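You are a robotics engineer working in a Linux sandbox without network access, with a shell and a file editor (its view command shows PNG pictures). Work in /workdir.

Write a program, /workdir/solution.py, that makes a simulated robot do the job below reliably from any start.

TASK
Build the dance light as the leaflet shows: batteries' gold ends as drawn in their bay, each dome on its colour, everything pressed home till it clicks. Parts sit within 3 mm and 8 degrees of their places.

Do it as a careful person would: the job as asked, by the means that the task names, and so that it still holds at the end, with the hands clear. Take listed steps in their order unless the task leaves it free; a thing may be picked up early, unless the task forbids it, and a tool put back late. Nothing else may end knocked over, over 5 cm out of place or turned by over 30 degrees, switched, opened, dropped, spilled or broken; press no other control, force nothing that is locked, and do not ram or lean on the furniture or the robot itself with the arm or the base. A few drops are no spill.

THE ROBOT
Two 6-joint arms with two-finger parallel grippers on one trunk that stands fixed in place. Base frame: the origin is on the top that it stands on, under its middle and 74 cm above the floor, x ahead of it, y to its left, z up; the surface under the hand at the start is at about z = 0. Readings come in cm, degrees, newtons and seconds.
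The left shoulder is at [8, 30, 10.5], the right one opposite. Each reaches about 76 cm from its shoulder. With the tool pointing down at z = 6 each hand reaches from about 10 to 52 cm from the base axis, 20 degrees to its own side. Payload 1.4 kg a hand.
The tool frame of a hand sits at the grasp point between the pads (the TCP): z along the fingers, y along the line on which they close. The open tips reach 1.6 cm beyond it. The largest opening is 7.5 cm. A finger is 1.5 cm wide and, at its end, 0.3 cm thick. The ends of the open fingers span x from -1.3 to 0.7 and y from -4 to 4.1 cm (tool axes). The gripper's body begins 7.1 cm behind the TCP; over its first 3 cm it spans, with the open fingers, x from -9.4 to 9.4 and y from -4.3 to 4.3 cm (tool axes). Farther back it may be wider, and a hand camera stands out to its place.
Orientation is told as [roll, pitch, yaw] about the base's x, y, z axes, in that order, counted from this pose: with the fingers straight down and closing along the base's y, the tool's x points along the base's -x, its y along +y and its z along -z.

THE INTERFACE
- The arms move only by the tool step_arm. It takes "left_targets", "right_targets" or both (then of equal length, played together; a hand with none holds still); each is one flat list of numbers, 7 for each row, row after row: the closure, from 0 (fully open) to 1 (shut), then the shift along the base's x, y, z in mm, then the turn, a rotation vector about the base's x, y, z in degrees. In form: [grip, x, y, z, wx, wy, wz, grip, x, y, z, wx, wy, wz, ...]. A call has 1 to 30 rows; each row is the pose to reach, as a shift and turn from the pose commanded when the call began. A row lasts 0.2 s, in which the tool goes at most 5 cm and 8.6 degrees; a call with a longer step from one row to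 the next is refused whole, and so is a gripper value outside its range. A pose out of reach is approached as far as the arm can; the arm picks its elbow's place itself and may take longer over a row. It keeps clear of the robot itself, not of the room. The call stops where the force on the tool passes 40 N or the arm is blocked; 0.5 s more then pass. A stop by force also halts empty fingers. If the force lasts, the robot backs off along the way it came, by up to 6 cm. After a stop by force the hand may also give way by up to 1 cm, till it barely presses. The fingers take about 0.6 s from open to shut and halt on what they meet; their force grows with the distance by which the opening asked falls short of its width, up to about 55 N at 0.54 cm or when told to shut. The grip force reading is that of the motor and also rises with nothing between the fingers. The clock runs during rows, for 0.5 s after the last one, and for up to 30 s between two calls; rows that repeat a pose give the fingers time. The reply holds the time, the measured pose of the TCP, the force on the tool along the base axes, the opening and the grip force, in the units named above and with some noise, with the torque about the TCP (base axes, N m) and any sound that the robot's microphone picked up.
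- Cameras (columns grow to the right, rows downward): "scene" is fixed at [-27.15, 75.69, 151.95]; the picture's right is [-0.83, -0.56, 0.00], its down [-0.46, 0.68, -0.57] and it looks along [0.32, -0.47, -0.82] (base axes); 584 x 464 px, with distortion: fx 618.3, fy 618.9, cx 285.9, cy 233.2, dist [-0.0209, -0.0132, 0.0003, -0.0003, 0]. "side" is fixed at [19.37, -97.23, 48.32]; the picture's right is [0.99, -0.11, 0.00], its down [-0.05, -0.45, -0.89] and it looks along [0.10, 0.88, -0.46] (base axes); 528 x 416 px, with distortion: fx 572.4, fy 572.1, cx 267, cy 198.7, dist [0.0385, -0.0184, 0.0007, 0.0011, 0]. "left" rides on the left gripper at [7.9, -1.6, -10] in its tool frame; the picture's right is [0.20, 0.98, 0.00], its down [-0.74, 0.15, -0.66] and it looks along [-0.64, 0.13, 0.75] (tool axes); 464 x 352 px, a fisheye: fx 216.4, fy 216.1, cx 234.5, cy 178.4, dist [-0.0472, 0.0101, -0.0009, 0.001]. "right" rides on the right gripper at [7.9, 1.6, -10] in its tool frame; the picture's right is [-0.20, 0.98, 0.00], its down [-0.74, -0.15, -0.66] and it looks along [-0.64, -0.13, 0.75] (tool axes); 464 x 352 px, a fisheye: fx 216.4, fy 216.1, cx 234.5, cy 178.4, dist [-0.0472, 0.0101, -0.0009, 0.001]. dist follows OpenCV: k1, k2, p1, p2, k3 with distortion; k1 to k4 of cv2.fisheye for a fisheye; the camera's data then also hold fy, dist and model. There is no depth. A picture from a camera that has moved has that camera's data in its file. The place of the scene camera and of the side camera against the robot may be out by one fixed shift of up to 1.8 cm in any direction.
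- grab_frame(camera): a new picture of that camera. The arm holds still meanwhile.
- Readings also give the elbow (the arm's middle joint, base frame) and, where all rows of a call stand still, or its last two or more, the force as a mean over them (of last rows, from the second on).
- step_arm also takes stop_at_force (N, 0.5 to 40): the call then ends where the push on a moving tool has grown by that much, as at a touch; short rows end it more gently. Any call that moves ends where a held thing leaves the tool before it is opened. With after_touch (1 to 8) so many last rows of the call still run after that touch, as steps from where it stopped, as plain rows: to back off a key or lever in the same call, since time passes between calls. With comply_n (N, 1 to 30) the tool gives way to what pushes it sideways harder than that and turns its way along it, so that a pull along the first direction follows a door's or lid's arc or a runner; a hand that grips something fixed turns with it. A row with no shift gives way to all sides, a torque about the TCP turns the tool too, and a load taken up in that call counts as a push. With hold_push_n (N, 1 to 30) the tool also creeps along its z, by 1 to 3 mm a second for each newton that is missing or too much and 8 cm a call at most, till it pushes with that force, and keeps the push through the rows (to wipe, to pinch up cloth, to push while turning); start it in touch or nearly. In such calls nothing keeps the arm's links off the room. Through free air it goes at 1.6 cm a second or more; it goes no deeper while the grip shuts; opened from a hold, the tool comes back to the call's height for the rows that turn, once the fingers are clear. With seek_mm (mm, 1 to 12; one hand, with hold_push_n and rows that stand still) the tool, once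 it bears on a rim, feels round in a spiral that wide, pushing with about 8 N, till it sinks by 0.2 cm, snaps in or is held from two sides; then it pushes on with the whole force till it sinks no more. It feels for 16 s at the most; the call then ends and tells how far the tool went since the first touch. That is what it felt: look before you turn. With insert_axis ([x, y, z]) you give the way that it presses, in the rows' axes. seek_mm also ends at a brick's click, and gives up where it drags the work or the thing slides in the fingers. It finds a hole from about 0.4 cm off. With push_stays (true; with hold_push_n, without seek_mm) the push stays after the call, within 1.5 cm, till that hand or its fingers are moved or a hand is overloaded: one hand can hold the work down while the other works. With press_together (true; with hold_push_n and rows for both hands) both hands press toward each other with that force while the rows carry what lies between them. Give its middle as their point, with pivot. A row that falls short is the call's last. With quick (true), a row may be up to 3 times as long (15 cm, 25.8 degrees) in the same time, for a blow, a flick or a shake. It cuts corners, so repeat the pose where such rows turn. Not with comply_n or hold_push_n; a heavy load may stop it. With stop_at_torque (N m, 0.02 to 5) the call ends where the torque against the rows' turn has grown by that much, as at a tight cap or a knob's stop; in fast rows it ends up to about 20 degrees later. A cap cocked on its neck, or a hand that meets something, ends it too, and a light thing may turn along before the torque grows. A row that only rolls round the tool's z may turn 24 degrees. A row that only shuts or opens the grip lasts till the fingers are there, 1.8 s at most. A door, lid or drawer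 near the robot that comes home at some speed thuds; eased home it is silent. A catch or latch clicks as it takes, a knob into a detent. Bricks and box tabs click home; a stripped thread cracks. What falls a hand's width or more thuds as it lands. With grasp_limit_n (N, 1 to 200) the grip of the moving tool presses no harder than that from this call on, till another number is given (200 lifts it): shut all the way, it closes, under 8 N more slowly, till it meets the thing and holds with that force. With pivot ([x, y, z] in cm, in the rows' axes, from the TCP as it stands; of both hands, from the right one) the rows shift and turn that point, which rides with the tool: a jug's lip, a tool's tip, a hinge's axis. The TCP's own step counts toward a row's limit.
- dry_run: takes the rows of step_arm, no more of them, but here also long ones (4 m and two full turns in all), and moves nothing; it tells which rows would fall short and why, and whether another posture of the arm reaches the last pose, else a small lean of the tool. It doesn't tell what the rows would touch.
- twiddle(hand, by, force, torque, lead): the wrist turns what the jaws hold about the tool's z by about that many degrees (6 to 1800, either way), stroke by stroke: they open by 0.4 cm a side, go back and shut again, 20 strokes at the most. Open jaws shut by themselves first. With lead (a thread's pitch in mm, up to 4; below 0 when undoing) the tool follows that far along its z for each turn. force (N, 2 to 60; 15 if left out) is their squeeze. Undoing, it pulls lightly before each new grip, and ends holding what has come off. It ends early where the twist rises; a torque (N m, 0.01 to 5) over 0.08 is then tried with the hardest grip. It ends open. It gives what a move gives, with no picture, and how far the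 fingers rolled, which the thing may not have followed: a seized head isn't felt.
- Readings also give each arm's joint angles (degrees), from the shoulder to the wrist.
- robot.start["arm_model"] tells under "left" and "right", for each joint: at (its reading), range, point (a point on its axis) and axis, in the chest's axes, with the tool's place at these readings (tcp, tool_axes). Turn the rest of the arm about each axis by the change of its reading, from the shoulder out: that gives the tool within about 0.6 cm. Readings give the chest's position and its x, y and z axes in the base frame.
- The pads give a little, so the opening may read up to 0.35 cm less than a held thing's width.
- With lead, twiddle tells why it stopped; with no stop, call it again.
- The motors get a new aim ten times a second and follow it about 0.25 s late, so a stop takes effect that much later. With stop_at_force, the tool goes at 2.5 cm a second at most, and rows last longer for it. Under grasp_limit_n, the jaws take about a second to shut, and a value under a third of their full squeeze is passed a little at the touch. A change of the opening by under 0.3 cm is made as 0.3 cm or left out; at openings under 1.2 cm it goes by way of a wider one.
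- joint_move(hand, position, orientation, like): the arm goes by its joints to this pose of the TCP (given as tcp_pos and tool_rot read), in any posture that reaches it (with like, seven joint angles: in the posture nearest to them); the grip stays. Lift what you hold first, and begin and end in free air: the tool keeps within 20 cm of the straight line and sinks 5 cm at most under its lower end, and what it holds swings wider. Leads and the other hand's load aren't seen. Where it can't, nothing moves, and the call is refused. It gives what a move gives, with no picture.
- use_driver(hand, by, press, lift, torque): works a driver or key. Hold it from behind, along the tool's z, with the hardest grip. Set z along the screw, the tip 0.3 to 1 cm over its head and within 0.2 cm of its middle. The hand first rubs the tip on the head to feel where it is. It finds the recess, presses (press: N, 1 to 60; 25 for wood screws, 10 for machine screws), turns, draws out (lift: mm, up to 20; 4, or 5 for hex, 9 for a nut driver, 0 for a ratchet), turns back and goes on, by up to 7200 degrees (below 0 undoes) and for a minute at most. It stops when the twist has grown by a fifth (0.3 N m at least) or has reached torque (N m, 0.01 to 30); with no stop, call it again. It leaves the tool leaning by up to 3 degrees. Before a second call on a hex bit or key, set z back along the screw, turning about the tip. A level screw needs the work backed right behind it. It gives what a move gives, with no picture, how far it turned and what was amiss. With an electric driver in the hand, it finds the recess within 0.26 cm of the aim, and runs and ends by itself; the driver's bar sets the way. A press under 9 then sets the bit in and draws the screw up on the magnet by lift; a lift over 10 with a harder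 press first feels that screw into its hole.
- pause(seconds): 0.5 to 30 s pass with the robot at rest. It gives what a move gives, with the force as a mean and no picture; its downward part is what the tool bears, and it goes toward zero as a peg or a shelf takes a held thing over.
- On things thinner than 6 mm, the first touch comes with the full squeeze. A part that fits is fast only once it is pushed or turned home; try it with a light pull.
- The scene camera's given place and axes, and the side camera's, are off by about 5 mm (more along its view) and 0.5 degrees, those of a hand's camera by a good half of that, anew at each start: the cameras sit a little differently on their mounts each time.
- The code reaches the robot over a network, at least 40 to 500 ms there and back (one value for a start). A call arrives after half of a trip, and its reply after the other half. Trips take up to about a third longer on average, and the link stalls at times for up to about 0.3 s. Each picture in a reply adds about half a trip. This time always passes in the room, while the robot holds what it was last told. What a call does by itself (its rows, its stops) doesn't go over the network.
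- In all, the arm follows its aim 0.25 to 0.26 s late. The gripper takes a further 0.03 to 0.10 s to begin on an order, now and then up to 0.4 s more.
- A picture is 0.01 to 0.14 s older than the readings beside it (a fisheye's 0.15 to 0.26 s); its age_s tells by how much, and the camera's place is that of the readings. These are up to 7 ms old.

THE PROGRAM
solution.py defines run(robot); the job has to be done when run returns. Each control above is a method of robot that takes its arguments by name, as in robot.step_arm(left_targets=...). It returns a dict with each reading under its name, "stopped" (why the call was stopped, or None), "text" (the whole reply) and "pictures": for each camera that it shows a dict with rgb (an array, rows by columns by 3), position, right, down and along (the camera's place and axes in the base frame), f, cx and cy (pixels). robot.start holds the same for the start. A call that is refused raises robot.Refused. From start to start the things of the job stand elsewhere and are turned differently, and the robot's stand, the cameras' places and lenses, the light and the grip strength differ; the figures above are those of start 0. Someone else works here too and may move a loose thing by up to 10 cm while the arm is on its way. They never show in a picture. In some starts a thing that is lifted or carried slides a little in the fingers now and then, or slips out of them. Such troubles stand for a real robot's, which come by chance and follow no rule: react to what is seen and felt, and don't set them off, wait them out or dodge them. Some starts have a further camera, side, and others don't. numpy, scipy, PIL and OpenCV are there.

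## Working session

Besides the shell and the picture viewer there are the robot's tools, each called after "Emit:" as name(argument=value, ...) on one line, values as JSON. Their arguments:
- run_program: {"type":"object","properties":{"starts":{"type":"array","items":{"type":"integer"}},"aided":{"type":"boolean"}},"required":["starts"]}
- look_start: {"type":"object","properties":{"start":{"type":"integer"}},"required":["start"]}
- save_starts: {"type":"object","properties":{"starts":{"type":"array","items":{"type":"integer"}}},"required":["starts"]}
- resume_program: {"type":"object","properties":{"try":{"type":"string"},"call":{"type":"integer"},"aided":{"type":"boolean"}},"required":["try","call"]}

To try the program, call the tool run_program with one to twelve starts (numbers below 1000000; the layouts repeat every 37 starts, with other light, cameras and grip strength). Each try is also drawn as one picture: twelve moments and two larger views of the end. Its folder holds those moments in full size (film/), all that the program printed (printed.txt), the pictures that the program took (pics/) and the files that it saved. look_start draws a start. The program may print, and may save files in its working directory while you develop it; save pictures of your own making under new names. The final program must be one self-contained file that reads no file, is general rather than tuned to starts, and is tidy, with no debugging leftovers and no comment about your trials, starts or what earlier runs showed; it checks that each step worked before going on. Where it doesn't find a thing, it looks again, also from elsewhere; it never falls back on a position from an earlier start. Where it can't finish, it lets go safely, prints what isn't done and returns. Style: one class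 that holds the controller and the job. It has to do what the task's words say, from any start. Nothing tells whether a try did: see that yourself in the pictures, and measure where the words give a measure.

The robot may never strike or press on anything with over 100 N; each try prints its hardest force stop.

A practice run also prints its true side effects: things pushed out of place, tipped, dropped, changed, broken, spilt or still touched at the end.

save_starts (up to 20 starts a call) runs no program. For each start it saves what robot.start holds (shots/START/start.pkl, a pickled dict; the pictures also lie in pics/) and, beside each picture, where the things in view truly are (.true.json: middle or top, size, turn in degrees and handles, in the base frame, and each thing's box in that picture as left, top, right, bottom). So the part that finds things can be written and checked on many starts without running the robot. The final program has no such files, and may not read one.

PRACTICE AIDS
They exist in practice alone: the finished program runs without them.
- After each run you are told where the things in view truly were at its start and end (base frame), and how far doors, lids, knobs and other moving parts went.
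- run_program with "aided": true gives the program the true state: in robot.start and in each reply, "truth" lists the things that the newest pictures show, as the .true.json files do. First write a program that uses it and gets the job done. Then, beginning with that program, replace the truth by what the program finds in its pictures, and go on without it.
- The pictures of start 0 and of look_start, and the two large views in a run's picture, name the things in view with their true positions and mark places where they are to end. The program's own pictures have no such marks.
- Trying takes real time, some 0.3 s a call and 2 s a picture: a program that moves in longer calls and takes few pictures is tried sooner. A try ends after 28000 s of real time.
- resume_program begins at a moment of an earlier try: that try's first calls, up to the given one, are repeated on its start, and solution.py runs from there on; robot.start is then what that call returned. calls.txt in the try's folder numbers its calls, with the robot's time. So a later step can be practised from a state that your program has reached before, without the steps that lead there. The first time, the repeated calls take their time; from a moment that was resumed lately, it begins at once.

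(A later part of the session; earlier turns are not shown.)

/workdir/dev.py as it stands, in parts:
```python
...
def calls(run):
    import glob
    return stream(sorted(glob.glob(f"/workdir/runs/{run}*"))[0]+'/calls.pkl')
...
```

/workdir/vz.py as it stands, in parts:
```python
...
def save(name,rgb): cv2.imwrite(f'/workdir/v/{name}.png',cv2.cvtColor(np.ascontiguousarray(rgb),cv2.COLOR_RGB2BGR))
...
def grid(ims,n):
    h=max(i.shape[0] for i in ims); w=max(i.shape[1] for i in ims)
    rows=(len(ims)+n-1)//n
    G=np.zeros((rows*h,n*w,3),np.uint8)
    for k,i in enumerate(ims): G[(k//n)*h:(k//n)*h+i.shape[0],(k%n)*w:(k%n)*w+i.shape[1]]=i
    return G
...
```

Emit:
run_program(starts=[96,97,98,99,101,102,103,104,105,106,107,108])

```text
start 96: the program ran to its end; ended at 2502 s after 1366 calls; force stops 0; side effects: none; picture: runs/044_start96/film.png
truly, at the start (base frame, cm): dance light base middle [25.5, 1.9, 2.6], turned 161.0 degrees; battery middle [25.5, 28.2, 2.1], turned -90.0 degrees; battery middle [25.5, 22.6, 2.1], turned -90.0 degrees; battery cover middle [28.0, 36.0, 1.7], turned -90.0 degrees; led bulb middle [33.5, 26.7, 1.5], turned -99.0 degrees; led bulb middle [41.8, 36.9, 1.5], turned -177.0 degrees; led bulb middle [36.5, 39.0, 1.5], turned 133.0 degrees; led bulb middle [46.0, 20.8, 1.5], turned 94.0 degrees; led bulb middle [33.5, 21.3, 1.5], turned -132.0 degrees; led bulb middle [42.4, 22.0, 1.5], turned -134.0 degrees; red dome middle [37.5, -16.5, 2.2], turned -32.0 degrees; orange dome middle [18.9, -27.6, 1.4], turned -12.0 degrees; yellow dome middle [38.7, -34.3, 2.2], turned 17.0 degrees; green dome middle [26.2, -25.7, 2.2], turned -121.0 degrees; blue dome middle [42.5, -28.8, 2.2], turned -7.0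 degrees; purple dome middle [20.1, -18.5, 1.4], turned 39.0 degrees
truly, at the end (base frame, cm): dance light base middle [25.4, 1.9, 2.6], turned 161.0 degrees; battery middle [33.9, 1.7, 2.1], turned 161.0 degrees; battery middle [32.3, -3.1, 2.1], turned 161.0 degrees; battery cover middle [33.1, -0.7, 4.5], turned 161.0 degrees; led bulb middle [17.9, 4.5, 5.3], turned -6.0 degrees; led bulb middle [27.7, 1.1, 5.3], turned -164.0 degrees; led bulb middle [21.8, 7.9, 5.3], turned 61.0 degrees; led bulb middle [26.7, 6.2, 5.3], turned 49.0 degrees; led bulb middle [23.8, -2.3, 5.3], turned -60.0 degrees; led bulb middle [18.9, -0.6, 5.3], turned -49.0 degrees; red dome middle [17.9, 4.5, 5.8], turned 89.0 degrees; orange dome middle [18.9, -0.6, 5.8], turned 31.0 degrees; yellow dome middle [23.8, -2.3, 5.8], turned -57.0 degrees; green dome middle [27.7, 1.1, 5.8], turned 0.0 degrees; blue dome middle [26.7, 6.2, 5.8], turned 63.0 degrees; purple dome middle [21.8, 7.9, 5.8], turned 33.0 degrees
Setback: the fingers missed the bulb
Setback: the ball is not where it was seen
The dance light is built.

start 97: the program ran to its end; ended at 2449 s after 1242 calls; force stops 0; side effects: none; picture: runs/044_start97/film.png
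truly, at the start (base frame, cm): dance light base middle [24.0, -9.7, 2.6], turned 171.0 degrees; battery middle [26.0, 16.0, 2.1], turned -89.0 degrees; battery middle [26.7, 34.1, 1.3], turned -140.0 degrees; battery cover middle [28.3, 23.9, 1.7], turned -89.0 degrees; led bulb middle [32.9, 13.2, 1.5], turned 112.0 degrees; led bulb middle [37.4, 21.5, 1.5], turned -12.0 degrees; led bulb middle [49.6, 12.3, 1.5], turned 137.0 degrees; led bulb middle [48.9, 21.3, 1.5], turned -53.0 degrees; led bulb middle [43.2, 17.1, 1.5], turned -159.0 degrees; led bulb middle [31.3, 17.7, 1.5], turned -87.0 degrees; red dome middle [38.3, -38.9, 2.2], turned -159.0 degrees; orange dome middle [29.0, -26.2, 2.2], turned -93.0 degrees; yellow dome middle [47.9, -43.8, 2.2], turned 124.0 degrees; green dome middle [17.2, -41.2, 1.4], turned 135.0 degrees; blue dome middle [32.0, -31.7, 2.2], turned -143.0 degrees; purple dome middle [18.2, -33.5, 1.4], turned 34.0 degrees
truly, at the end (base frame, cm): dance light base middle [24.0, -9.7, 2.6], turned 171.0 degrees; battery middle [32.4, -8.4, 2.1], turned 170.0 degrees; battery middle [31.6, -13.5, 2.1], turned 172.0 degrees; battery cover middle [32.0, -11.0, 4.5], turned 171.0 degrees; led bulb middle [26.4, -10.1, 5.3], turned 32.0 degrees; led bulb middle [23.1, -14.1, 5.3], turned -72.0 degrees; led bulb middle [24.5, -5.2, 5.3], turned 49.0 degrees; led bulb middle [19.4, -4.4, 5.3], turned 44.0 degrees; led bulb middle [18.0, -13.3, 5.3], turned 24.0 degrees; led bulb middle [16.1, -8.5, 5.3], turned 106.0 degrees; red dome middle [16.1, -8.5, 5.8], turned 49.0 degrees; orange dome middle [18.0, -13.3, 5.8], turned -57.0 degrees; yellow dome middle [23.1, -14.1, 5.8], turned -38.0 degrees; green dome middle [26.4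, -10.1, 5.8], turned -76.0 degrees; blue dome middle [24.5, -5.2, 5.8], turned 31.0 degrees; purple dome middle [19.4, -4.4, 5.8], turned -17.0 degrees
The dance light is built.

start 98: the program ran to its end; ended at 2513 s after 1312 calls; force stops 0; side effects: none; picture: runs/044_start98/film.png
truly, at the start (base frame, cm): dance light base middle [27.4, 16.6, 2.6], turned 16.0 degrees; battery middle [25.5, 38.2, 2.1], turned -90.0 degrees; battery middle [25.5, 32.6, 2.1], turned -90.0 degrees; battery cover middle [28.2, 47.5, 1.7], turned 47.0 degrees; led bulb middle [49.9, 37.6, 1.5], turned -156.0 degrees; led bulb middle [30.4, 38.6, 1.5], turned -145.0 degrees; led bulb middle [44.3, 49.3, 1.5], turned 114.0 degrees; led bulb middle [37.3, 50.3, 1.5], turned 111.0 degrees; led bulb middle [41.3, 33.8, 1.5], turned 0.0 degrees; led bulb middle [30.3, 31.8, 1.5], turned 141.0 degrees; red dome middle [27.9, -27.8, 1.4], turned -150.0 degrees; orange dome middle [25.3, -12.0, 2.2], turned 100.0 degrees; yellow dome middle [38.3, -4.9, 2.2], turned -70.0 degrees; green dome middle [18.8, -15.4, 1.4], turned 13.0 degrees; blue dome middle [31.4, -6.1, 2.2], turned -136.0 degrees; purple dome middle [15.3, -3.7, 1.4], turned -163.0 degrees
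truly, at the end (base frame, cm): dance light base middle [27.4, 16.6, 2.6], turned 16.0 degrees; battery middle [20.3, 12.0, 2.1], turned 17.0 degrees; battery middle [18.9, 16.8, 2.1], turned 15.0 degrees; battery cover middle [19.6, 14.4, 4.5], turned 16.0 degrees; led bulb middle [25.1, 16.0, 5.3], turned 86.0 degrees; led bulb middle [31.3, 22.5, 5.3], turned -46.0 degrees; led bulb middle [35.0, 18.8, 5.3], turned -33.0 degrees; led bulb middle [26.3, 21.0, 5.3], turned 82.0 degrees; led bulb middle [28.8, 12.4, 5.3], turned -63.0 degrees; led bulb middle [33.8, 13.8, 5.3], turned -72.0 degrees; red dome middle [35.0, 18.8, 5.8], turned -151.0 degrees; orange dome middle [31.3, 22.5, 5.8], turned 60.0 degrees; yellow dome middle [26.3, 21.0, 5.8], turned 99.0 degrees; green dome middle [25.1, 16.0, 5.8], turned 163.0 degrees; blue dome middle [28.8, 12.4, 5.8], turned -47.0 degrees; purple dome middle [33.8, 13.8, 5.8], turned 80.0 degrees
The dance light is built.

start 99: the program ran to its end; ended at 2379 s after 1199 calls; force stops 0; side effects: none; picture: runs/044_start99/film.png
truly, at the start (base frame, cm): dance light base middle [28.7, -7.6, 2.6], turned 78.0 degrees; battery middle [25.5, 18.2, 2.1], turned -90.0 degrees; battery middle [25.5, 12.6, 2.1], turned -90.0 degrees; battery cover middle [28.0, 26.0, 1.7], turned -90.0 degrees; led bulb middle [51.3, 20.2, 0.7], turned 19.0 degrees; led bulb middle [51.6, 12.7, 0.7], turned -27.0 degrees; led bulb middle [37.5, 10.7, 1.5], turned -171.0 degrees; led bulb middle [32.4, 12.6, 1.5], turned 82.0 degrees; led bulb middle [45.8, 29.0, 1.5], turned -83.0 degrees; led bulb middle [42.7, 24.0, 1.5], turned 64.0 degrees; red dome middle [33.0, -46.9, 1.4], turned -38.0 degrees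; orange dome middle [25.2, -33.1, 2.2], turned -155.0 degrees; yellow dome middle [31.6, -34.0, 2.2], turned 159.0 degrees; green dome middle [11.8, -44.8, 1.4], turned -152.0 degrees; blue dome middle [39.3, -41.9, 2.2], turned 82.0 degrees; purple dome middle [17.2, -29.5, 1.4], turned 46.0 degrees
truly, at the end (base frame, cm): dance light base middle [28.6, -7.6, 2.6], turned 78.0 degrees; battery middle [29.4, -16.1, 2.1], turned 78.0 degrees; battery middle [24.4, -15.0, 2.1], turned 78.0 degrees; battery cover middle [26.9, -15.6, 4.5], turned 78.0 degrees; led bulb middle [28.1, -10.0, 5.3], turned -17.0 degrees; led bulb middle [33.1, -8.4, 5.3], turned 64.0 degrees; led bulb middle [34.2, -3.3, 5.3], turned -38.0 degrees; led bulb middle [30.3, 0.2, 5.3], turned 148.0 degrees; led bulb middle [25.4, -1.4, 5.3], turned 3.0 degrees; red dome middle [30.3, 0.2, 5.8], turned 62.0 degrees; orange dome middle [25.4, -1.4, 5.8], turned -168.0 degrees; yellow dome middle [24.3, -6.5, 5.8], turned -164.0 degrees; green dome middle [28.1, -10.0, 5.8], turned -142.0 degrees; blue dome middle [33.1, -8.4, 5.8], turned -34.0 degrees; purple dome middle [34.2, -3.3, 5.8], turned -114.0 degrees; speed wheel middle [36.3, 1.2, 4.9], turned -8.0 degrees
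Setback: the fingers missed the bulb
Setback: the fingers missed the bulb
Setback: the fingers missed the bulb
The dance light is built.

start 101: the program ran to its end; ended at 4246 s after 2238 calls; force stops 1, the hardest at 40 N; side effects: none; picture: runs/044_start101/film.png
truly, at the start (base frame, cm): dance light base middle [20.5, 9.2, 2.6], turned 168.0 degrees; battery middle [20.5, 33.2, 2.1], turned -90.0 degrees; battery middle [22.0, 48.9, 1.3], turned -18.0 degrees; battery cover middle [23.0, 41.0, 1.7], turned -90.0 degrees; led bulb middle [18.4, 23.5, 0.9], turned -47.0 degrees; led bulb middle [37.3, 40.2, 1.5], turned 131.0 degrees; led bulb middle [33.5, 47.6, 0.7], turned 105.0 degrees; led bulb middle [26.8, 31.9, 1.5], turned 82.0 degrees; led bulb middle [28.9, 28.6, 1.5], turned 105.0 degrees; led bulb middle [44.5, 35.8, 1.5], turned 110.0 degrees; red dome middle [31.1, -12.8, 2.2], turned 93.0 degrees; orange dome middle [13.0, -15.2, 1.4], turned 71.0 degrees; yellow dome middle [31.7, -28.9, 2.2], turned -131.0 degrees; green dome middle [23.2, -26.5, 2.2], turned -129.0 degrees; blue dome middle [28.9, -2.0, 1.4], turned -9.0 degrees; purple dome middle [25.1, -18.1, 2.2], turned 31.0 degrees
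truly, at the end (base frame, cm): dance light base middle [20.5, 9.2, 2.6], turned 168.0 degrees; battery middle [28.9, 10.1, 2.1], turned 168.0 degrees; battery cover middle [28.4, 7.6, 4.5], turned 168.0 degrees; led bulb middle [16.1, 14.8, 5.3], turned -12.0 degrees; led bulb middle [14.3, 6.0, 5.3], turned 159.0 degrees; led bulb middle [21.2, 13.7, 5.3], turned 71.0 degrees; led bulb middle [19.4, 4.9, 5.3], turned 48.0 degrees; led bulb middle [12.7, 10.9, 5.3], turned -24.0 degrees; red dome middle [12.7, 10.9, 5.8], turned -30.0 degrees; orange dome middle [14.3, 6.0, 5.8], turned 44.0 degrees; yellow dome middle [19.4, 4.9, 5.8], turned -49.0 degrees; green dome middle [22.8, 8.8, 5.8], turned 141.0 degrees; blue dome middle [21.2, 13.7, 5.8], turned -105.0 degrees; purple dome middle [16.1, 14.8, 5.8], turned 45.0 degrees; speed wheel middle [11.6, 16.9, 4.9], turned -119.0 degrees; ball spindle middle [17.8, 9.8, 7.9], turned -69.0 degrees
Setback: the right arm was stopped: stopped in row 11 (right hand): the force on the tool passed its limit at 40 N (the readings are from after the stop); the commanded pose is now the measured one
Setback: the dome is not where it was seen
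Setback: the spindle is not where it was seen
Setback: no spindle is to be found
Setback: the spindle is not where it was seen
Setback: the spindle is not where it was seen
Setback: the spindle is not where it was seen
Setback: the spindle is not where it was seen
Setback: the spindle is not where it was seen
Setback: the ball is not where it was seen
The dance light is built.

start 102: the program ran to its end; ended at 2552 s after 1355 calls; force stops 0; side effects: none; picture: runs/044_start102/film.png
truly, at the start (base frame, cm): dance light base middle [33.8, 7.1, 2.6], turned -88.0 degrees; battery middle [20.5, 33.2, 2.1], turned -90.0 degrees; battery middle [21.1, 48.3, 1.3], turned -118.0 degrees; battery cover middle [23.0, 41.0, 1.7], turned -90.0 degrees; led bulb middle [35.2, 21.2, 0.7], turned -134.0 degrees; led bulb middle [38.2, 32.5, 1.5], turned 127.0 degrees; led bulb middle [42.0, 25.1, 1.5], turned -153.0 degrees; led bulb middle [33.7, 30.9, 1.5], turned 147.0 degrees; led bulb middle [30.8, 40.9, 1.5], turned -126.0 degrees; led bulb middle [38.3, 37.5, 1.5], turned -36.0 degrees; red dome middle [28.6, -20.4, 2.2], turned -138.0 degrees; orange dome middle [20.6, -16.2, 2.2], turned -21.0 degrees; yellow dome middle [35.0, -25.6, 2.2], turned -128.0 degrees; green dome middle [17.0, -26.3, 2.2], turned -74.0 degrees; blue dome middle [30.7, -10.2, 2.2], turned -58.0 degrees; purple dome middle [13.2, -18.7, 1.4], turned -23.0 degrees
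truly, at the end (base frame, cm): dance light base middle [33.8, 7.1, 2.6], turned -88.0 degrees; battery middle [36.1, 15.3, 2.1], turned -88.0 degrees; battery middle [31.0, 15.1, 2.1], turned -88.0 degrees; battery cover middle [33.5, 15.2, 4.5], turned -88.0 degrees; led bulb middle [38.5, 1.9, 5.3], turned 172.0 degrees; led bulb middle [34.1, -0.9, 5.3], turned 13.0 degrees; led bulb middle [29.5, 1.6, 5.3], turned 83.0 degrees; led bulb middle [29.3, 6.8, 5.3], turned 146.0 degrees; led bulb middle [38.3, 7.1, 5.3], turned -154.0 degrees; red dome middle [34.1, -0.9, 5.8], turned 155.0 degrees; orange dome middle [38.5, 1.9, 5.8], turned 131.0 degrees; yellow dome middle [38.3, 7.1, 5.8], turned 20.0 degrees; green dome middle [33.7, 9.5, 5.8], turned -166.0 degrees; blue dome middle [29.3, 6.8, 5.8], turned -130.0 degrees; purple dome middle [29.5, 1.6, 5.8], turned -158.0 degrees; speed wheel middle [28.6, -3.4, 4.9], turned 159.0 degrees
Setback: the bulb is no longer under the hand
Setback: the bulb is not where it was seen
The dance light is built.

start 103: the program ran to its end; ended at 2470 s after 1352 calls; force stops 0; side effects: none; picture: runs/044_start103/film.png
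truly, at the start (base frame, cm): dance light base middle [26.8, 1.4, 2.6], turned -83.0 degrees; battery middle [25.5, 28.2, 2.1], turned -90.0 degrees; battery middle [25.5, 22.6, 2.1], turned -90.0 degrees; battery cover middle [28.0, 36.0, 1.7], turned -90.0 degrees; led bulb middle [34.4, 28.4, 1.5], turned 93.0 degrees; led bulb middle [47.9, 22.8, 1.5], turned 103.0 degrees; led bulb middle [31.6, 24.7, 1.5], turned -160.0 degrees; led bulb middle [42.2, 22.8, 1.5], turned 69.0 degrees; led bulb middle [35.3, 21.9, 1.5], turned 108.0 degrees; led bulb middle [35.5, 41.4, 0.9], turned 138.0 degrees; red dome middle [38.8, -17.8, 2.2], turned -132.0 degrees; orange dome middle [16.2, -27.1, 1.4], turned 25.0 degrees; yellow dome middle [45.4, -30.0, 2.2], turned -42.0 degrees; green dome middle [23.0, -23.9, 2.2], turned -47.0 degrees; blue dome middle [34.2, -26.7, 2.2], turned 123.0 degrees; purple dome middle [16.3, -16.8, 1.4], turned 95.0 degrees
truly, at the end (base frame, cm): dance light base middle [26.8, 1.4, 2.6], turned -83.0 degrees; battery middle [28.4, 9.7, 2.1], turned -83.0 degrees; battery middle [23.3, 9.1, 2.1], turned -84.0 degrees; battery cover middle [25.8, 9.4, 4.5], turned -83.0 degrees; led bulb middle [26.6, 3.8, 5.3], turned 144.0 degrees; led bulb middle [31.3, 1.8, 5.3], turned 7.0 degrees; led bulb middle [23.1, -4.5, 5.3], turned -4.0 degrees; led bulb middle [27.8, -6.5, 5.3], turned 78.0 degrees; led bulb middle [32.0, -3.4, 5.3], turned 11.0 degrees; red dome middle [27.8, -6.5, 5.8], turned -34.0 degrees; orange dome middle [32.0, -3.4, 5.8], turned -63.0 degrees; yellow dome middle [31.3, 1.8, 5.8], turned 40.0 degrees; green dome middle [26.6, 3.8, 5.8], turned 99.0 degrees; blue dome middle [22.4, 0.6, 5.8], turned 100.0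 degrees; purple dome middle [23.1, -4.5, 5.8], turned -87.0 degrees; ball spindle middle [27.2, -1.4, 7.9], turned 76.0 degrees
Setback: the knob is not where it was seen
The dance light is built.

start 104: the program ran to its end; ended at 2631 s after 1444 calls; force stops 0; side effects: none; picture: runs/044_start104/film.png
truly, at the start (base frame, cm): dance light base middle [31.5, 8.1, 2.6], turned 0.0 degrees; battery middle [25.5, 38.2, 2.1], turned -90.0 degrees; battery middle [25.5, 32.6, 2.1], turned -90.0 degrees; battery cover middle [28.0, 46.0, 1.7], turned -90.0 degrees; led bulb middle [31.7, 35.2, 1.5], turned 150.0 degrees; led bulb middle [31.3, 30.0, 1.5], turned 129.0 degrees; led bulb middle [46.3, 36.6, 1.5], turned -127.0 degrees; led bulb middle [34.1, 40.9, 1.5], turned 85.0 degrees; led bulb middle [48.8, 30.7, 1.5], turned -122.0 degrees; led bulb middle [51.1, 49.7, 0.8], turned 41.0 degrees; red dome middle [47.3, -23.9, 2.2], turned 139.0 degrees; orange dome middle [30.0, -18.0, 2.2], turned 2.0 degrees; yellow dome middle [36.2, -38.3, 1.4], turned 102.0 degrees; green dome middle [18.3, -13.6, 1.4], turned -174.0 degrees; blue dome middle [35.9, -2.7, 1.9], turned 57.0 degrees; purple dome middle [17.9, -9.2, 1.4], turned -170.0 degrees
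truly, at the end (base frame, cm): dance light base middle [31.5, 8.2, 2.6], turned 0.0 degrees; battery middle [23.4, 5.6, 2.1], turned 0.0 degrees; battery middle [23.4, 10.7, 2.1], turned 0.0 degrees; battery cover middle [23.4, 8.2, 4.5], turned -180.0 degrees; led bulb middle [36.9, 3.6, 5.3], turned 161.0 degrees; led bulb middle [39.5, 8.1, 5.3], turned -71.0 degrees; led bulb middle [29.1, 8.2, 5.3], turned 67.0 degrees; led bulb middle [36.9, 12.6, 5.3], turned 82.0 degrees; led bulb middle [31.7, 12.7, 5.3], turned 84.0 degrees; led bulb middle [31.7, 3.7, 5.3], turned -92.0 degrees; red dome middle [39.5, 8.1, 5.8], turned -51.0 degrees; orange dome middle [36.9, 12.6, 5.8], turned 87.0 degrees; yellow dome middle [31.7, 12.7, 5.8], turned -69.0 degrees; green dome middle [29.1, 8.2, 5.8], turned -73.0 degrees; blue dome middle [31.7, 3.7, 5.8], turned -87.0 degrees; purple dome middle [36.9, 3.6, 5.8], turned -159.0 degrees
Setback: the fingers missed the bulb
Setback: the fingers missed the bulb
The dance light is built.

start 105: the program ran to its end; ended at 2654 s after 1419 calls; force stops 0; side effects: none; picture: runs/044_start105/film.png
truly, at the start (base frame, cm): dance light base middle [24.2, 3.5, 2.6], turned -137.0 degrees; battery middle [25.5, 28.2, 2.1], turned -90.0 degrees; battery middle [25.5, 22.6, 2.1], turned -90.0 degrees; battery cover middle [28.0, 36.0, 1.7], turned -90.0 degrees; led bulb middle [44.3, 25.6, 1.5], turned 15.0 degrees; led bulb middle [31.7, 25.6, 1.5], turned 173.0 degrees; led bulb middle [44.2, 28.4, 1.5], turned -95.0 degrees; led bulb middle [42.1, 40.0, 1.5], turned -177.0 degrees; led bulb middle [40.4, 19.7, 1.5], turned -166.0 degrees; led bulb middle [32.2, 29.8, 1.5], turned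 6.0 degrees; red dome middle [42.8, -33.2, 2.2], turned -54.0 degrees; orange dome middle [17.8, -23.7, 1.4], turned -110.0 degrees; yellow dome middle [37.8, -31.6, 2.2], turned -91.0 degrees; green dome middle [19.1, -16.6, 1.5], turned 155.0 degrees; blue dome middle [30.4, -37.1, 1.4], turned -155.0 degrees; purple dome middle [29.2, -30.5, 2.2], turned 55.0 degrees
truly, at the end (base frame, cm): dance light base middle [24.2, 3.5, 2.6], turned -137.0 degrees; battery middle [31.9, 7.2, 2.1], turned -138.0 degrees; battery middle [28.4, 10.9, 2.1], turned -137.0 degrees; battery cover middle [30.1, 9.0, 4.5], turned -137.0 degrees; led bulb middle [21.0, 6.7, 5.3], turned 116.0 degrees; led bulb middle [17.2, 3.1, 5.3], turned -113.0 degrees; led bulb middle [26.0, 5.1, 5.3], turned -22.0 degrees; led bulb middle [23.3, -3.5, 5.3], turned -44.0 degrees; led bulb middle [18.3, -1.9, 5.3], turned 107.0 degrees; led bulb middle [27.1, 0.1, 5.3], turned -60.0 degrees; red dome middle [18.3, -1.9, 5.8], turned -160.0 degrees; orange dome middle [23.3, -3.5, 5.8], turned -51.0 degrees; yellow dome middle [27.1, 0.1, 5.8], turned -33.0 degrees; green dome middle [26.0, 5.1, 5.8], turned 94.0 degrees; blue dome middle [21.0, 6.7, 5.8], turned 10.0 degrees; purple dome middle [17.2, 3.1, 5.8], turned -157.0 degrees
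Setback: the cover is no longer under the hand
Setback: the bulb is not where it was seen
Setback: there is no way to take the dome
Setback: there is no way to take the dome
Setback: there is no way to take the dome
Setback: there is no way to take the dome
The dance light is built.

start 106: the program ran to its end; ended at 2636 s after 1293 calls; force stops 0; side effects: none; picture: runs/044_start106/film.png
truly, at the start (base frame, cm): dance light base middle [35.2, 3.7, 2.6], turned 150.0 degrees; battery middle [28.3, 26.4, 2.1], turned -42.0 degrees; battery middle [26.4, 45.2, 1.3], turned -148.0 degrees; battery cover middle [28.0, 36.0, 1.7], turned -90.0 degrees; led bulb middle [38.1, 15.3, 0.7], turned 71.0 degrees; led bulb middle [34.1, 20.6, 1.5], turned -53.0 degrees; led bulb middle [42.0, 22.1, 1.5], turned -88.0 degrees; led bulb middle [51.5, 24.8, 0.7], turned 58.0 degrees; led bulb middle [23.3, 22.2, 1.5], turned -21.0 degrees; led bulb middle [49.2, 35.6, 1.5], turned 17.0 degrees; red dome middle [33.2, -29.1, 2.2], turned -137.0 degrees; orange dome middle [15.2, -23.9, 1.4], turned 155.0 degrees; yellow dome middle [43.7, -28.7, 2.2], turned 173.0 degrees; green dome middle [30.5, -14.4, 2.2], turned -33.0 degrees; blue dome middle [39.7, -34.2, 2.2], turned -154.0 degrees; purple dome middle [28.2, -20.0, 2.2], turned 155.0 degrees
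truly, at the end (base frame, cm): dance light base middle [35.2, 3.8, 2.6], turned 150.0 degrees; battery middle [43.5, 1.9, 2.1], turned 150.0 degrees; battery middle [41.0, -2.5, 2.1], turned 149.0 degrees; battery cover middle [42.3, -0.3, 4.5], turned -30.0 degrees; led bulb middle [32.8, 10.3, 5.3], turned 108.0 degrees; led bulb middle [37.3, 2.6, 5.3], turned 48.0 degrees; led bulb middle [28.3, 7.7, 5.3], turned -136.0 degrees; led bulb middle [28.3, 2.5, 5.3], turned 115.0 degrees; led bulb middle [32.8, -0.1, 5.3], turned -167.0 degrees; red dome middle [28.3, 7.7, 5.8], turned -165.0 degrees; orange dome middle [28.3, 2.5, 5.8], turned -156.0 degrees; yellow dome middle [32.8, -0.1, 5.8], turned -60.0 degrees; green dome middle [37.3, 2.6, 5.8], turned -45.0 degrees; blue dome middle [37.3, 7.8, 5.8], turned 73.0 degrees; purple dome middle [32.8, 10.3, 5.8], turned 110.0 degrees; speed wheel middle [29.1, 13.7, 4.9], turned -123.0 degrees
Setback: the ball is not where it was seen
The dance light is built.

start 107: the program ran to its end; ended at 2565 s after 1399 calls; force stops 0; side effects: none; picture: runs/044_start107/film.png
truly, at the start (base frame, cm): dance light base middle [26.8, 15.0, 2.6], turned -90.0 degrees; battery middle [25.5, 38.2, 2.1], turned -90.0 degrees; battery middle [25.5, 32.6, 2.1], turned -90.0 degrees; battery cover middle [28.0, 46.0, 1.7], turned -90.0 degrees; led bulb middle [36.2, 50.0, 1.5], turned -134.0 degrees; led bulb middle [39.9, 30.4, 1.5], turned -84.0 degrees; led bulb middle [33.5, 31.2, 1.5], turned 131.0 degrees; led bulb middle [47.4, 52.1, 0.7], turned 105.0 degrees; led bulb middle [52.2, 49.1, 0.7], turned 17.0 degrees; led bulb middle [33.1, 40.1, 1.5], turned 165.0 degrees; red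 dome middle [46.7, -6.1, 2.2], turned 163.0 degrees; orange dome middle [15.7, -12.3, 1.4], turned 98.0 degrees; yellow dome middle [47.6, -33.6, 1.4], turned -48.0 degrees; green dome middle [17.8, -6.2, 1.4], turned 122.0 degrees; blue dome middle [38.3, -19.0, 2.2], turned -111.0 degrees; purple dome middle [21.1, -13.4, 2.2], turned -106.0 degrees
truly, at the end (base frame, cm): dance light base middle [26.8, 15.0, 2.6], turned -90.0 degrees; battery middle [24.3, 23.1, 2.1], turned -90.0 degrees; battery middle [29.4, 23.1, 2.1], turned -90.0 degrees; battery cover middle [26.8, 23.1, 4.5], turned -90.0 degrees; led bulb middle [31.3, 14.8, 5.3], turned -17.0 degrees; led bulb middle [22.3, 14.8, 5.3], turned -154.0 degrees; led bulb middle [26.8, 17.4, 5.3], turned 79.0 degrees; led bulb middle [31.3, 9.6, 5.3], turned -54.0 degrees; led bulb middle [26.8, 7.0, 5.3], turned 56.0 degrees; red dome middle [26.8, 7.0, 5.8], turned -64.0 degrees; orange dome middle [31.3, 9.6, 5.8], turned -75.0 degrees; yellow dome middle [31.3, 14.8, 5.8], turned 124.0 degrees; green dome middle [26.8, 17.4, 5.8], turned 58.0 degrees; blue dome middle [22.3, 14.8, 5.8], turned -152.0 degrees; purple dome middle [22.3, 9.6, 5.8], turned -119.0 degrees; speed wheel middle [21.2, 4.7, 4.9], turned -51.0 degrees
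The dance light is built.

start 108: the program ran to its end; ended at 2919 s after 1668 calls; force stops 0; side effects: none; picture: runs/044_start108/film.png
truly, at the start (base frame, cm): dance light base middle [23.8, 12.6, 2.6], turned -71.0 degrees; battery middle [25.5, 38.2, 2.1], turned -90.0 degrees; battery middle [25.5, 32.6, 2.1], turned -90.0 degrees; battery cover middle [28.0, 46.0, 1.7], turned -90.0 degrees; led bulb middle [43.1, 30.0, 1.5], turned -43.0 degrees; led bulb middle [30.2, 33.0, 1.5], turned 96.0 degrees; led bulb middle [38.1, 41.2, 1.5], turned 32.0 degrees; led bulb middle [42.0, 42.9, 1.5], turned -156.0 degrees; led bulb middle [48.6, 31.3, 1.5], turned 95.0 degrees; led bulb middle [48.6, 35.1, 1.5], turned 144.0 degrees; red dome middle [44.0, -24.2, 2.2], turned -31.0 degrees; orange dome middle [17.2, -21.5, 1.4], turned -37.0 degrees; yellow dome middle [33.4, -27.9, 1.4], turned -95.0 degrees; green dome middle [9.1, -12.3, 1.4], turned -178.0 degrees; blue dome middle [34.5, -6.7, 2.2], turned -41.0 degrees; purple dome middle [25.0, -10.3, 2.2], turned 105.0 degrees
truly, at the end (base frame, cm): dance light base middle [23.9, 12.6, 2.6], turned -71.0 degrees; battery middle [18.9, 19.5, 2.2], turned -71.0 degrees; battery middle [23.6, 21.1, 2.1], turned -71.0 degrees; battery cover middle [21.2, 20.3, 4.5], turned -71.0 degrees; led bulb middle [26.5, 5.0, 5.3], turned -49.0 degrees; led bulb middle [28.2, 13.9, 5.3], turned 110.0 degrees; led bulb middle [19.7, 10.9, 5.3], turned 108.0 degrees; led bulb middle [23.1, 14.9, 5.3], turned -154.0 degrees; led bulb middle [21.4, 6.0, 5.3], turned -118.0 degrees; led bulb middle [29.9, 9.0, 5.3], turned 93.0 degrees; red dome middle [26.5, 5.0, 5.8], turned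 -46.0 degrees; orange dome middle [29.9, 9.0, 5.8], turned -75.0 degrees; yellow dome middle [28.2, 13.9, 5.8], turned 135.0 degrees; green dome middle [23.1, 14.9, 5.8], turned 117.0 degrees; blue dome middle [19.7, 10.9, 5.8], turned -50.0 degrees; purple dome middle [21.4, 6.0, 5.8], turned -21.0 degrees
Setback: the fingers missed the dome
Setback: the knob could not be brought into a good grasp
The dance light is built.
```

```bash
cd /workdir; ls runs/044_start101; ls runs/044_start101/pics | tail -4; head -c 1500 runs/044_start101/calls.txt; echo; grep -n -i "stopped\|passed" runs/044_start101/calls.txt | cut -c1-300; cat > t99.py <<'E'
import glob,cv2,numpy as np,vz,sys
from PIL import Image
S=sys.argv[2:]
ims=[]
for s in S:
    P=sorted((p for p in glob.glob(f'/workdir/runs/{sys.argv[1]}_start{s}/pics/*.png')),key=lambda p:int(p.split('/')[-1].split('_')[0]))
    for p in P[-2:]: ims.append(vz.lab(np.array(Image.open(p).convert('RGB'))[:290,40:420].copy(),s+' '+p.split('/')[-1]))
vz.save('a',vz.grid(ims,4))
E
python3 t99.py 044 96 97 98 99 101 102 103 104 105 106 107 108
```

```text
calls.txt
film
film.png
pics
printed.txt
solution.py
976_left.json
976_left.png
981_left.json
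981_left.png
1 2.3 s step_arm
2 4.6 s step_arm
3 7.3 s step_arm
4 8.4 s pause
5 8.6 s grab_frame
6 11.2 s step_arm
7 12.3 s pause
8 12.4 s grab_frame
9 15.2 s step_arm
10 16.3 s pause
11 16.4 s grab_frame
12 18.2 s step_arm
13 19.3 s pause
14 19.4 s grab_frame
15 23.2 s step_arm
16 24.3 s pause
17 24.5 s grab_frame
18 27.6 s step_arm
19 30.2 s step_arm
20 31.4 s pause
21 31.5 s grab_frame
22 33.9 s step_arm
23 35.0 s pause
24 35.1 s grab_frame
25 38.7 s step_arm
26 39.8 s pause
27 40.1 s grab_frame
28 43.4 s step_arm
29 45.6 s step_arm
30 48.0 s step_arm
31 48.8 s joint_move
32 50.8 s step_arm
33 52.8 s step_arm
34 53.9 s pause
35 54.0 s grab_frame
36 57.5 s step_arm
37 58.6 s pause
38 58.8 s grab_frame
39 60.6 s step_arm
40 61.7 s pause
41 61.8 s grab_frame
42 64.5 s step_arm
43 65.6 s pause
44 65.7 s grab_frame
45 68.0 s step_arm
46 69.1 s pause
47 69.2 s grab_frame
48 71.6 s step_arm
49 72.7 s pause
50 72.8 s grab_frame
51 74.8 s step_arm
52 76.0 s pause
53 76.1 s grab_frame
54 79.5 s step_arm
55 81.9 s step_arm
56 84.1 s step_arm
57 85.4 s step_arm
58 86.5 s pause
59 86.6 s grab_frame
60 90.7 s step_arm
61 91.5 s joint_move
62 93.8 s step_arm
63 94.9 s pause
64 95.0 s grab_frame
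65 97.3 s step_arm
66 98.5 s pause
67 98.6 s grab_frame
68 101.7 s step_arm
69 102.8 s pause
70 102.9 s grab_frame
71 105.4 s step_arm
72 106.5 s pause
73 106.6 s grab_frame
74 109.3 s step_arm
75 111.5 s step_arm
76 113.7 s step_arm
77 114.5 s step_arm
78 115.7 s pause
79 115.8 s grab_frame
80 117.7 s step_ar
```

View /workdir/v/a.png

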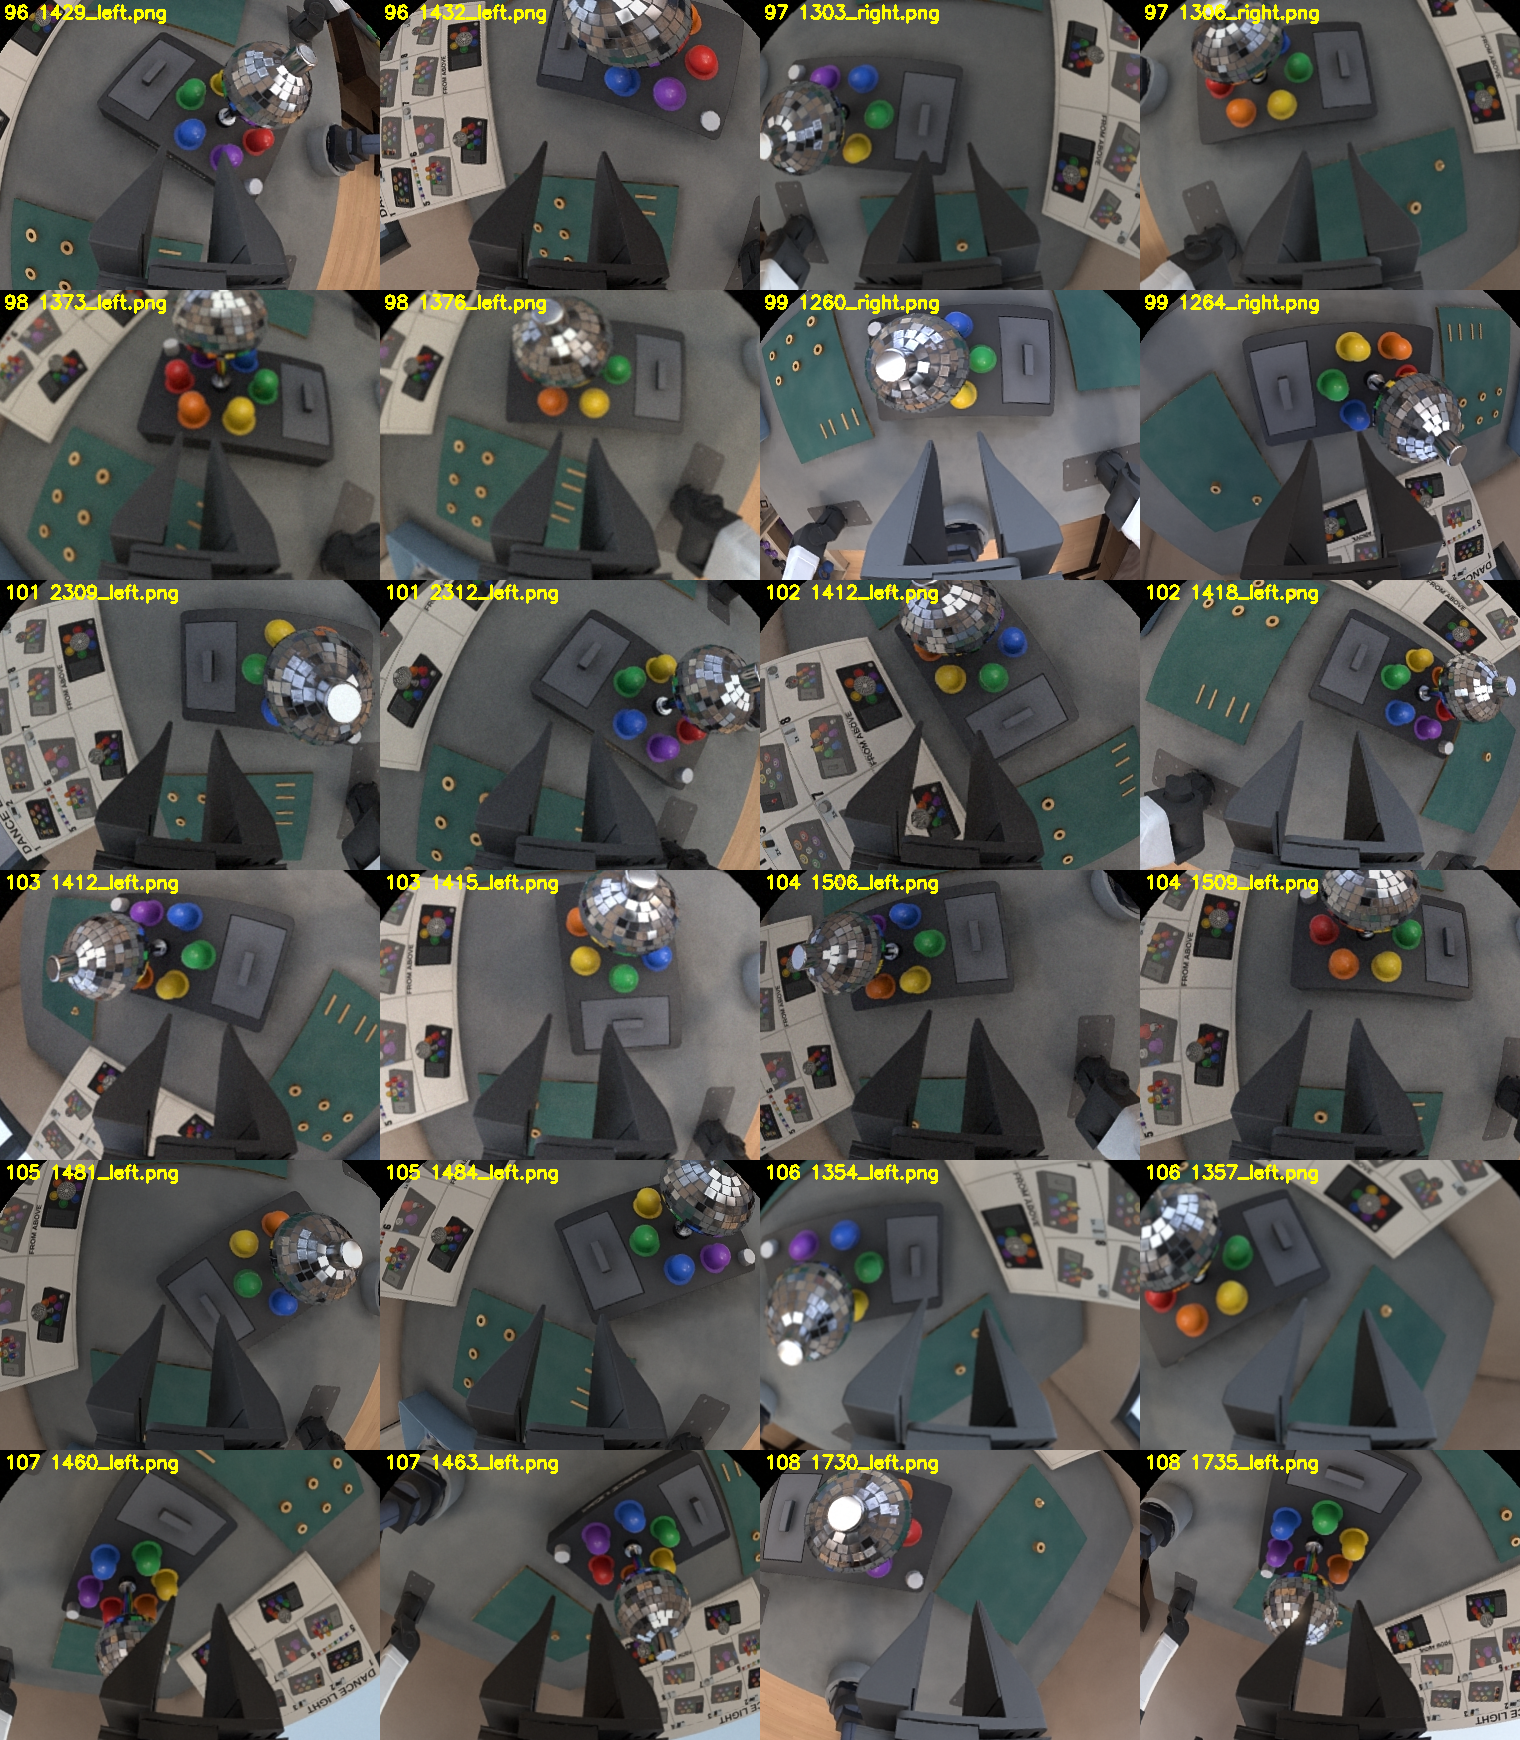

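View /workdir/runs/044_start101/film.png

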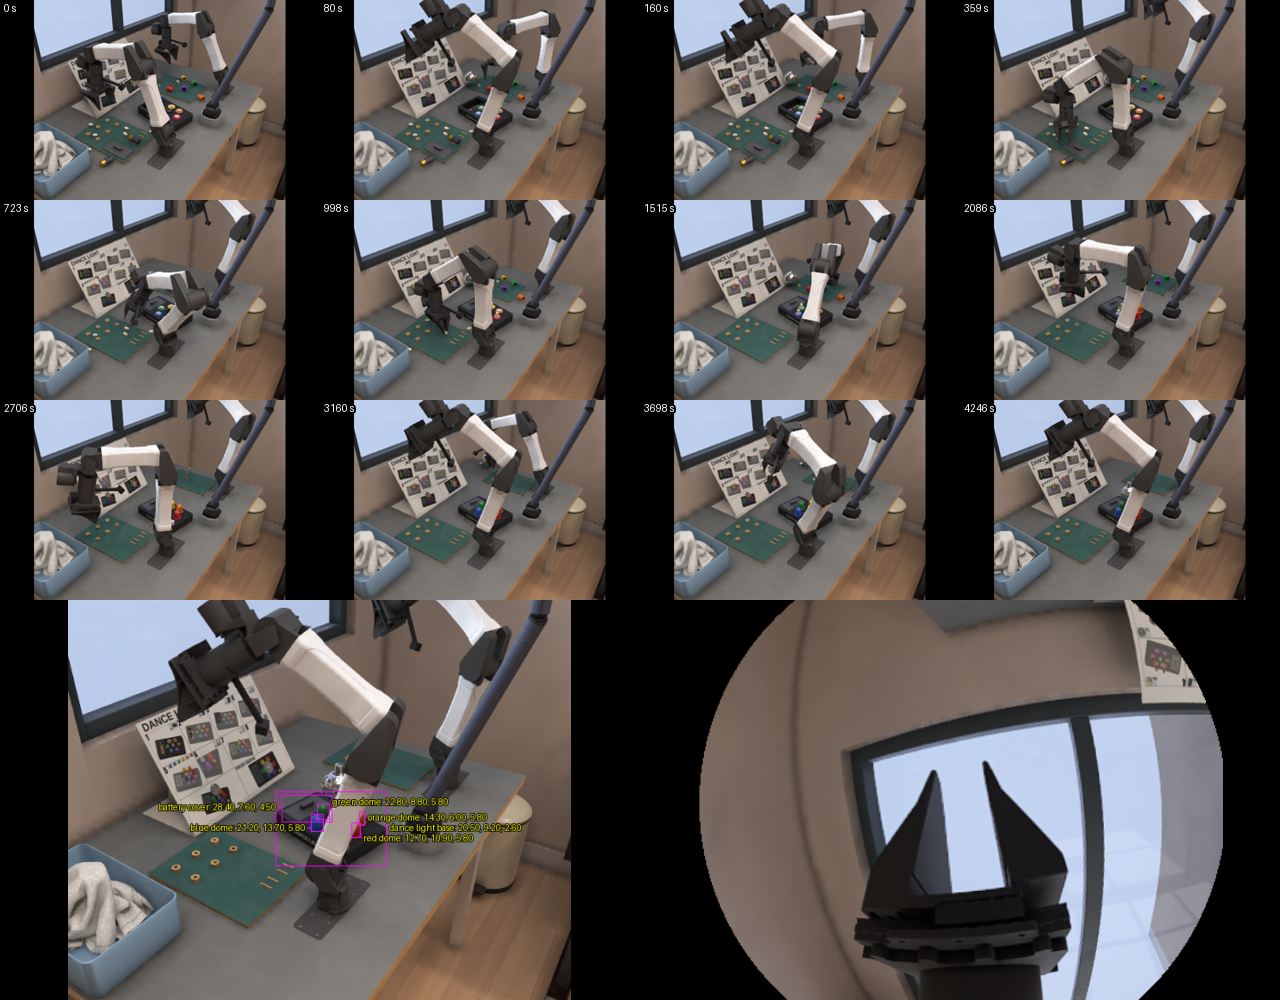

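```bash
cd /workdir; cat runs/044_start101/printed.txt | cut -c1-80; cat runs/044_start101/pics/976_left.json | head -c 900; echo; python3 - <<'E'
import glob
L=[l.split() for l in open('/workdir/runs/044_start101/calls.txt')]
g=[(int(l[0]),float(l[1])) for l in L if l[3]=='grab_frame']
P=sorted(((int(p.split('/')[-1].split('_')[0]),p.split('_')[-1][0]) for p in glob.glob('/workdir/runs/044_start101/pics/*.png')))
print(len(g),len(P),P[:8])
t=[float(l[1]) for l in L]
print([(l[0],l[1],round(b-a)) for l,a,b in zip(L[1:],t,t[1:]) if b-a>14])
E
```

```text
Setback: the right arm was stopped: stopped in row 11 (right hand): the force on
Setback: the dome is not where it was seen
Setback: the spindle is not where it was seen
Setback: no spindle is to be found
Setback: the spindle is not where it was seen
Setback: the spindle is not where it was seen
Setback: the spindle is not where it was seen
Setback: the spindle is not where it was seen
Setback: the spindle is not where it was seen
Setback: the ball is not where it was seen
The dance light is built.
{"position": [37.52, -9.78, 17.12], "right": [-0.8537, 0.3047, 0.4224], "down": [0.3955, 0.907, 0.1451], "along": [-0.3388, 0.2909, -0.8947], "f": 216.4, "cx": 234.5, "cy": 178.4, "fy": 216.1, "dist": [-0.0472, 0.0101, -0.0009, 0.001], "model": "fisheye", "age_s": 0.172}
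376 380 [(0, 'l'), (0, 'r'), (0, 's'), (0, 's'), (6, 'l'), (9, 'l'), (13, 'l'), (17, 'l')]
[('119', '203.7', 32), ('334', '574.8', 31), ('399', '705.4', 27), ('476', '854.9', 22), ('540', '971.7', 17), ('602', '1097.8', 16), ('719', '1339.5', 14), ('745', '1400.6', 15), ('802', '1515.1', 24), ('837', '1594.3', 17), ('876', '1676.3', 21), ('967', '1849.3', 17), ('1028', '1965.4', 15), ('1093', '2086.2', 32), ('1102', '2129.6', 33), ('1489', '2813.5', 33), ('1498', '2841.6', 20), ('1558', '2951.5', 31), ('1568', '2983.4', 21), ('1636', '3119.0', 33), ('1645', '3151.6', 24), ('1715', '3280.1', 30), ('1729', '3326.3', 26), ('1801', '3467.3', 33), ('1813', '3511.2', 26), ('1885', '3643.9', 32), ('1951', '3770.4', 33), ('2128', '4083.1', 32)]
```

```bash
cd /workdir; cat > t100.py <<'E'
import glob,cv2,numpy as np,vz,sys,json
from PIL import Image
run,a,b=sys.argv[1],int(sys.argv[2]),int(sys.argv[3])
L=[l.split() for l in open(f'/workdir/runs/{run}/calls.txt')]
g=[(int(l[0]),float(l[1])) for l in L if l[3]=='grab_frame']
P=sorted((p for p in glob.glob(f'/workdir/runs/{run}/pics/*.png')),key=lambda p:int(p.split('/')[-1].split('_')[0]))
P=P[len(P)-len(g):]
ims=[]
for p,(n,t) in zip(P,g):
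    if a<=n<=b: ims.append(vz.lab(cv2.resize(np.array(Image.open(p).convert('RGB')),(278,211),interpolation=cv2.INTER_AREA),f"{n} {t:.0f}s {p.split('_')[-1][0]}"))
while len(ims)%6: ims.append(np.zeros_like(ims[0]))
vz.save('a',vz.grid(ims,6))
E
python3 t100.py 044_start101 800 1040
```

```text
(no output)
```

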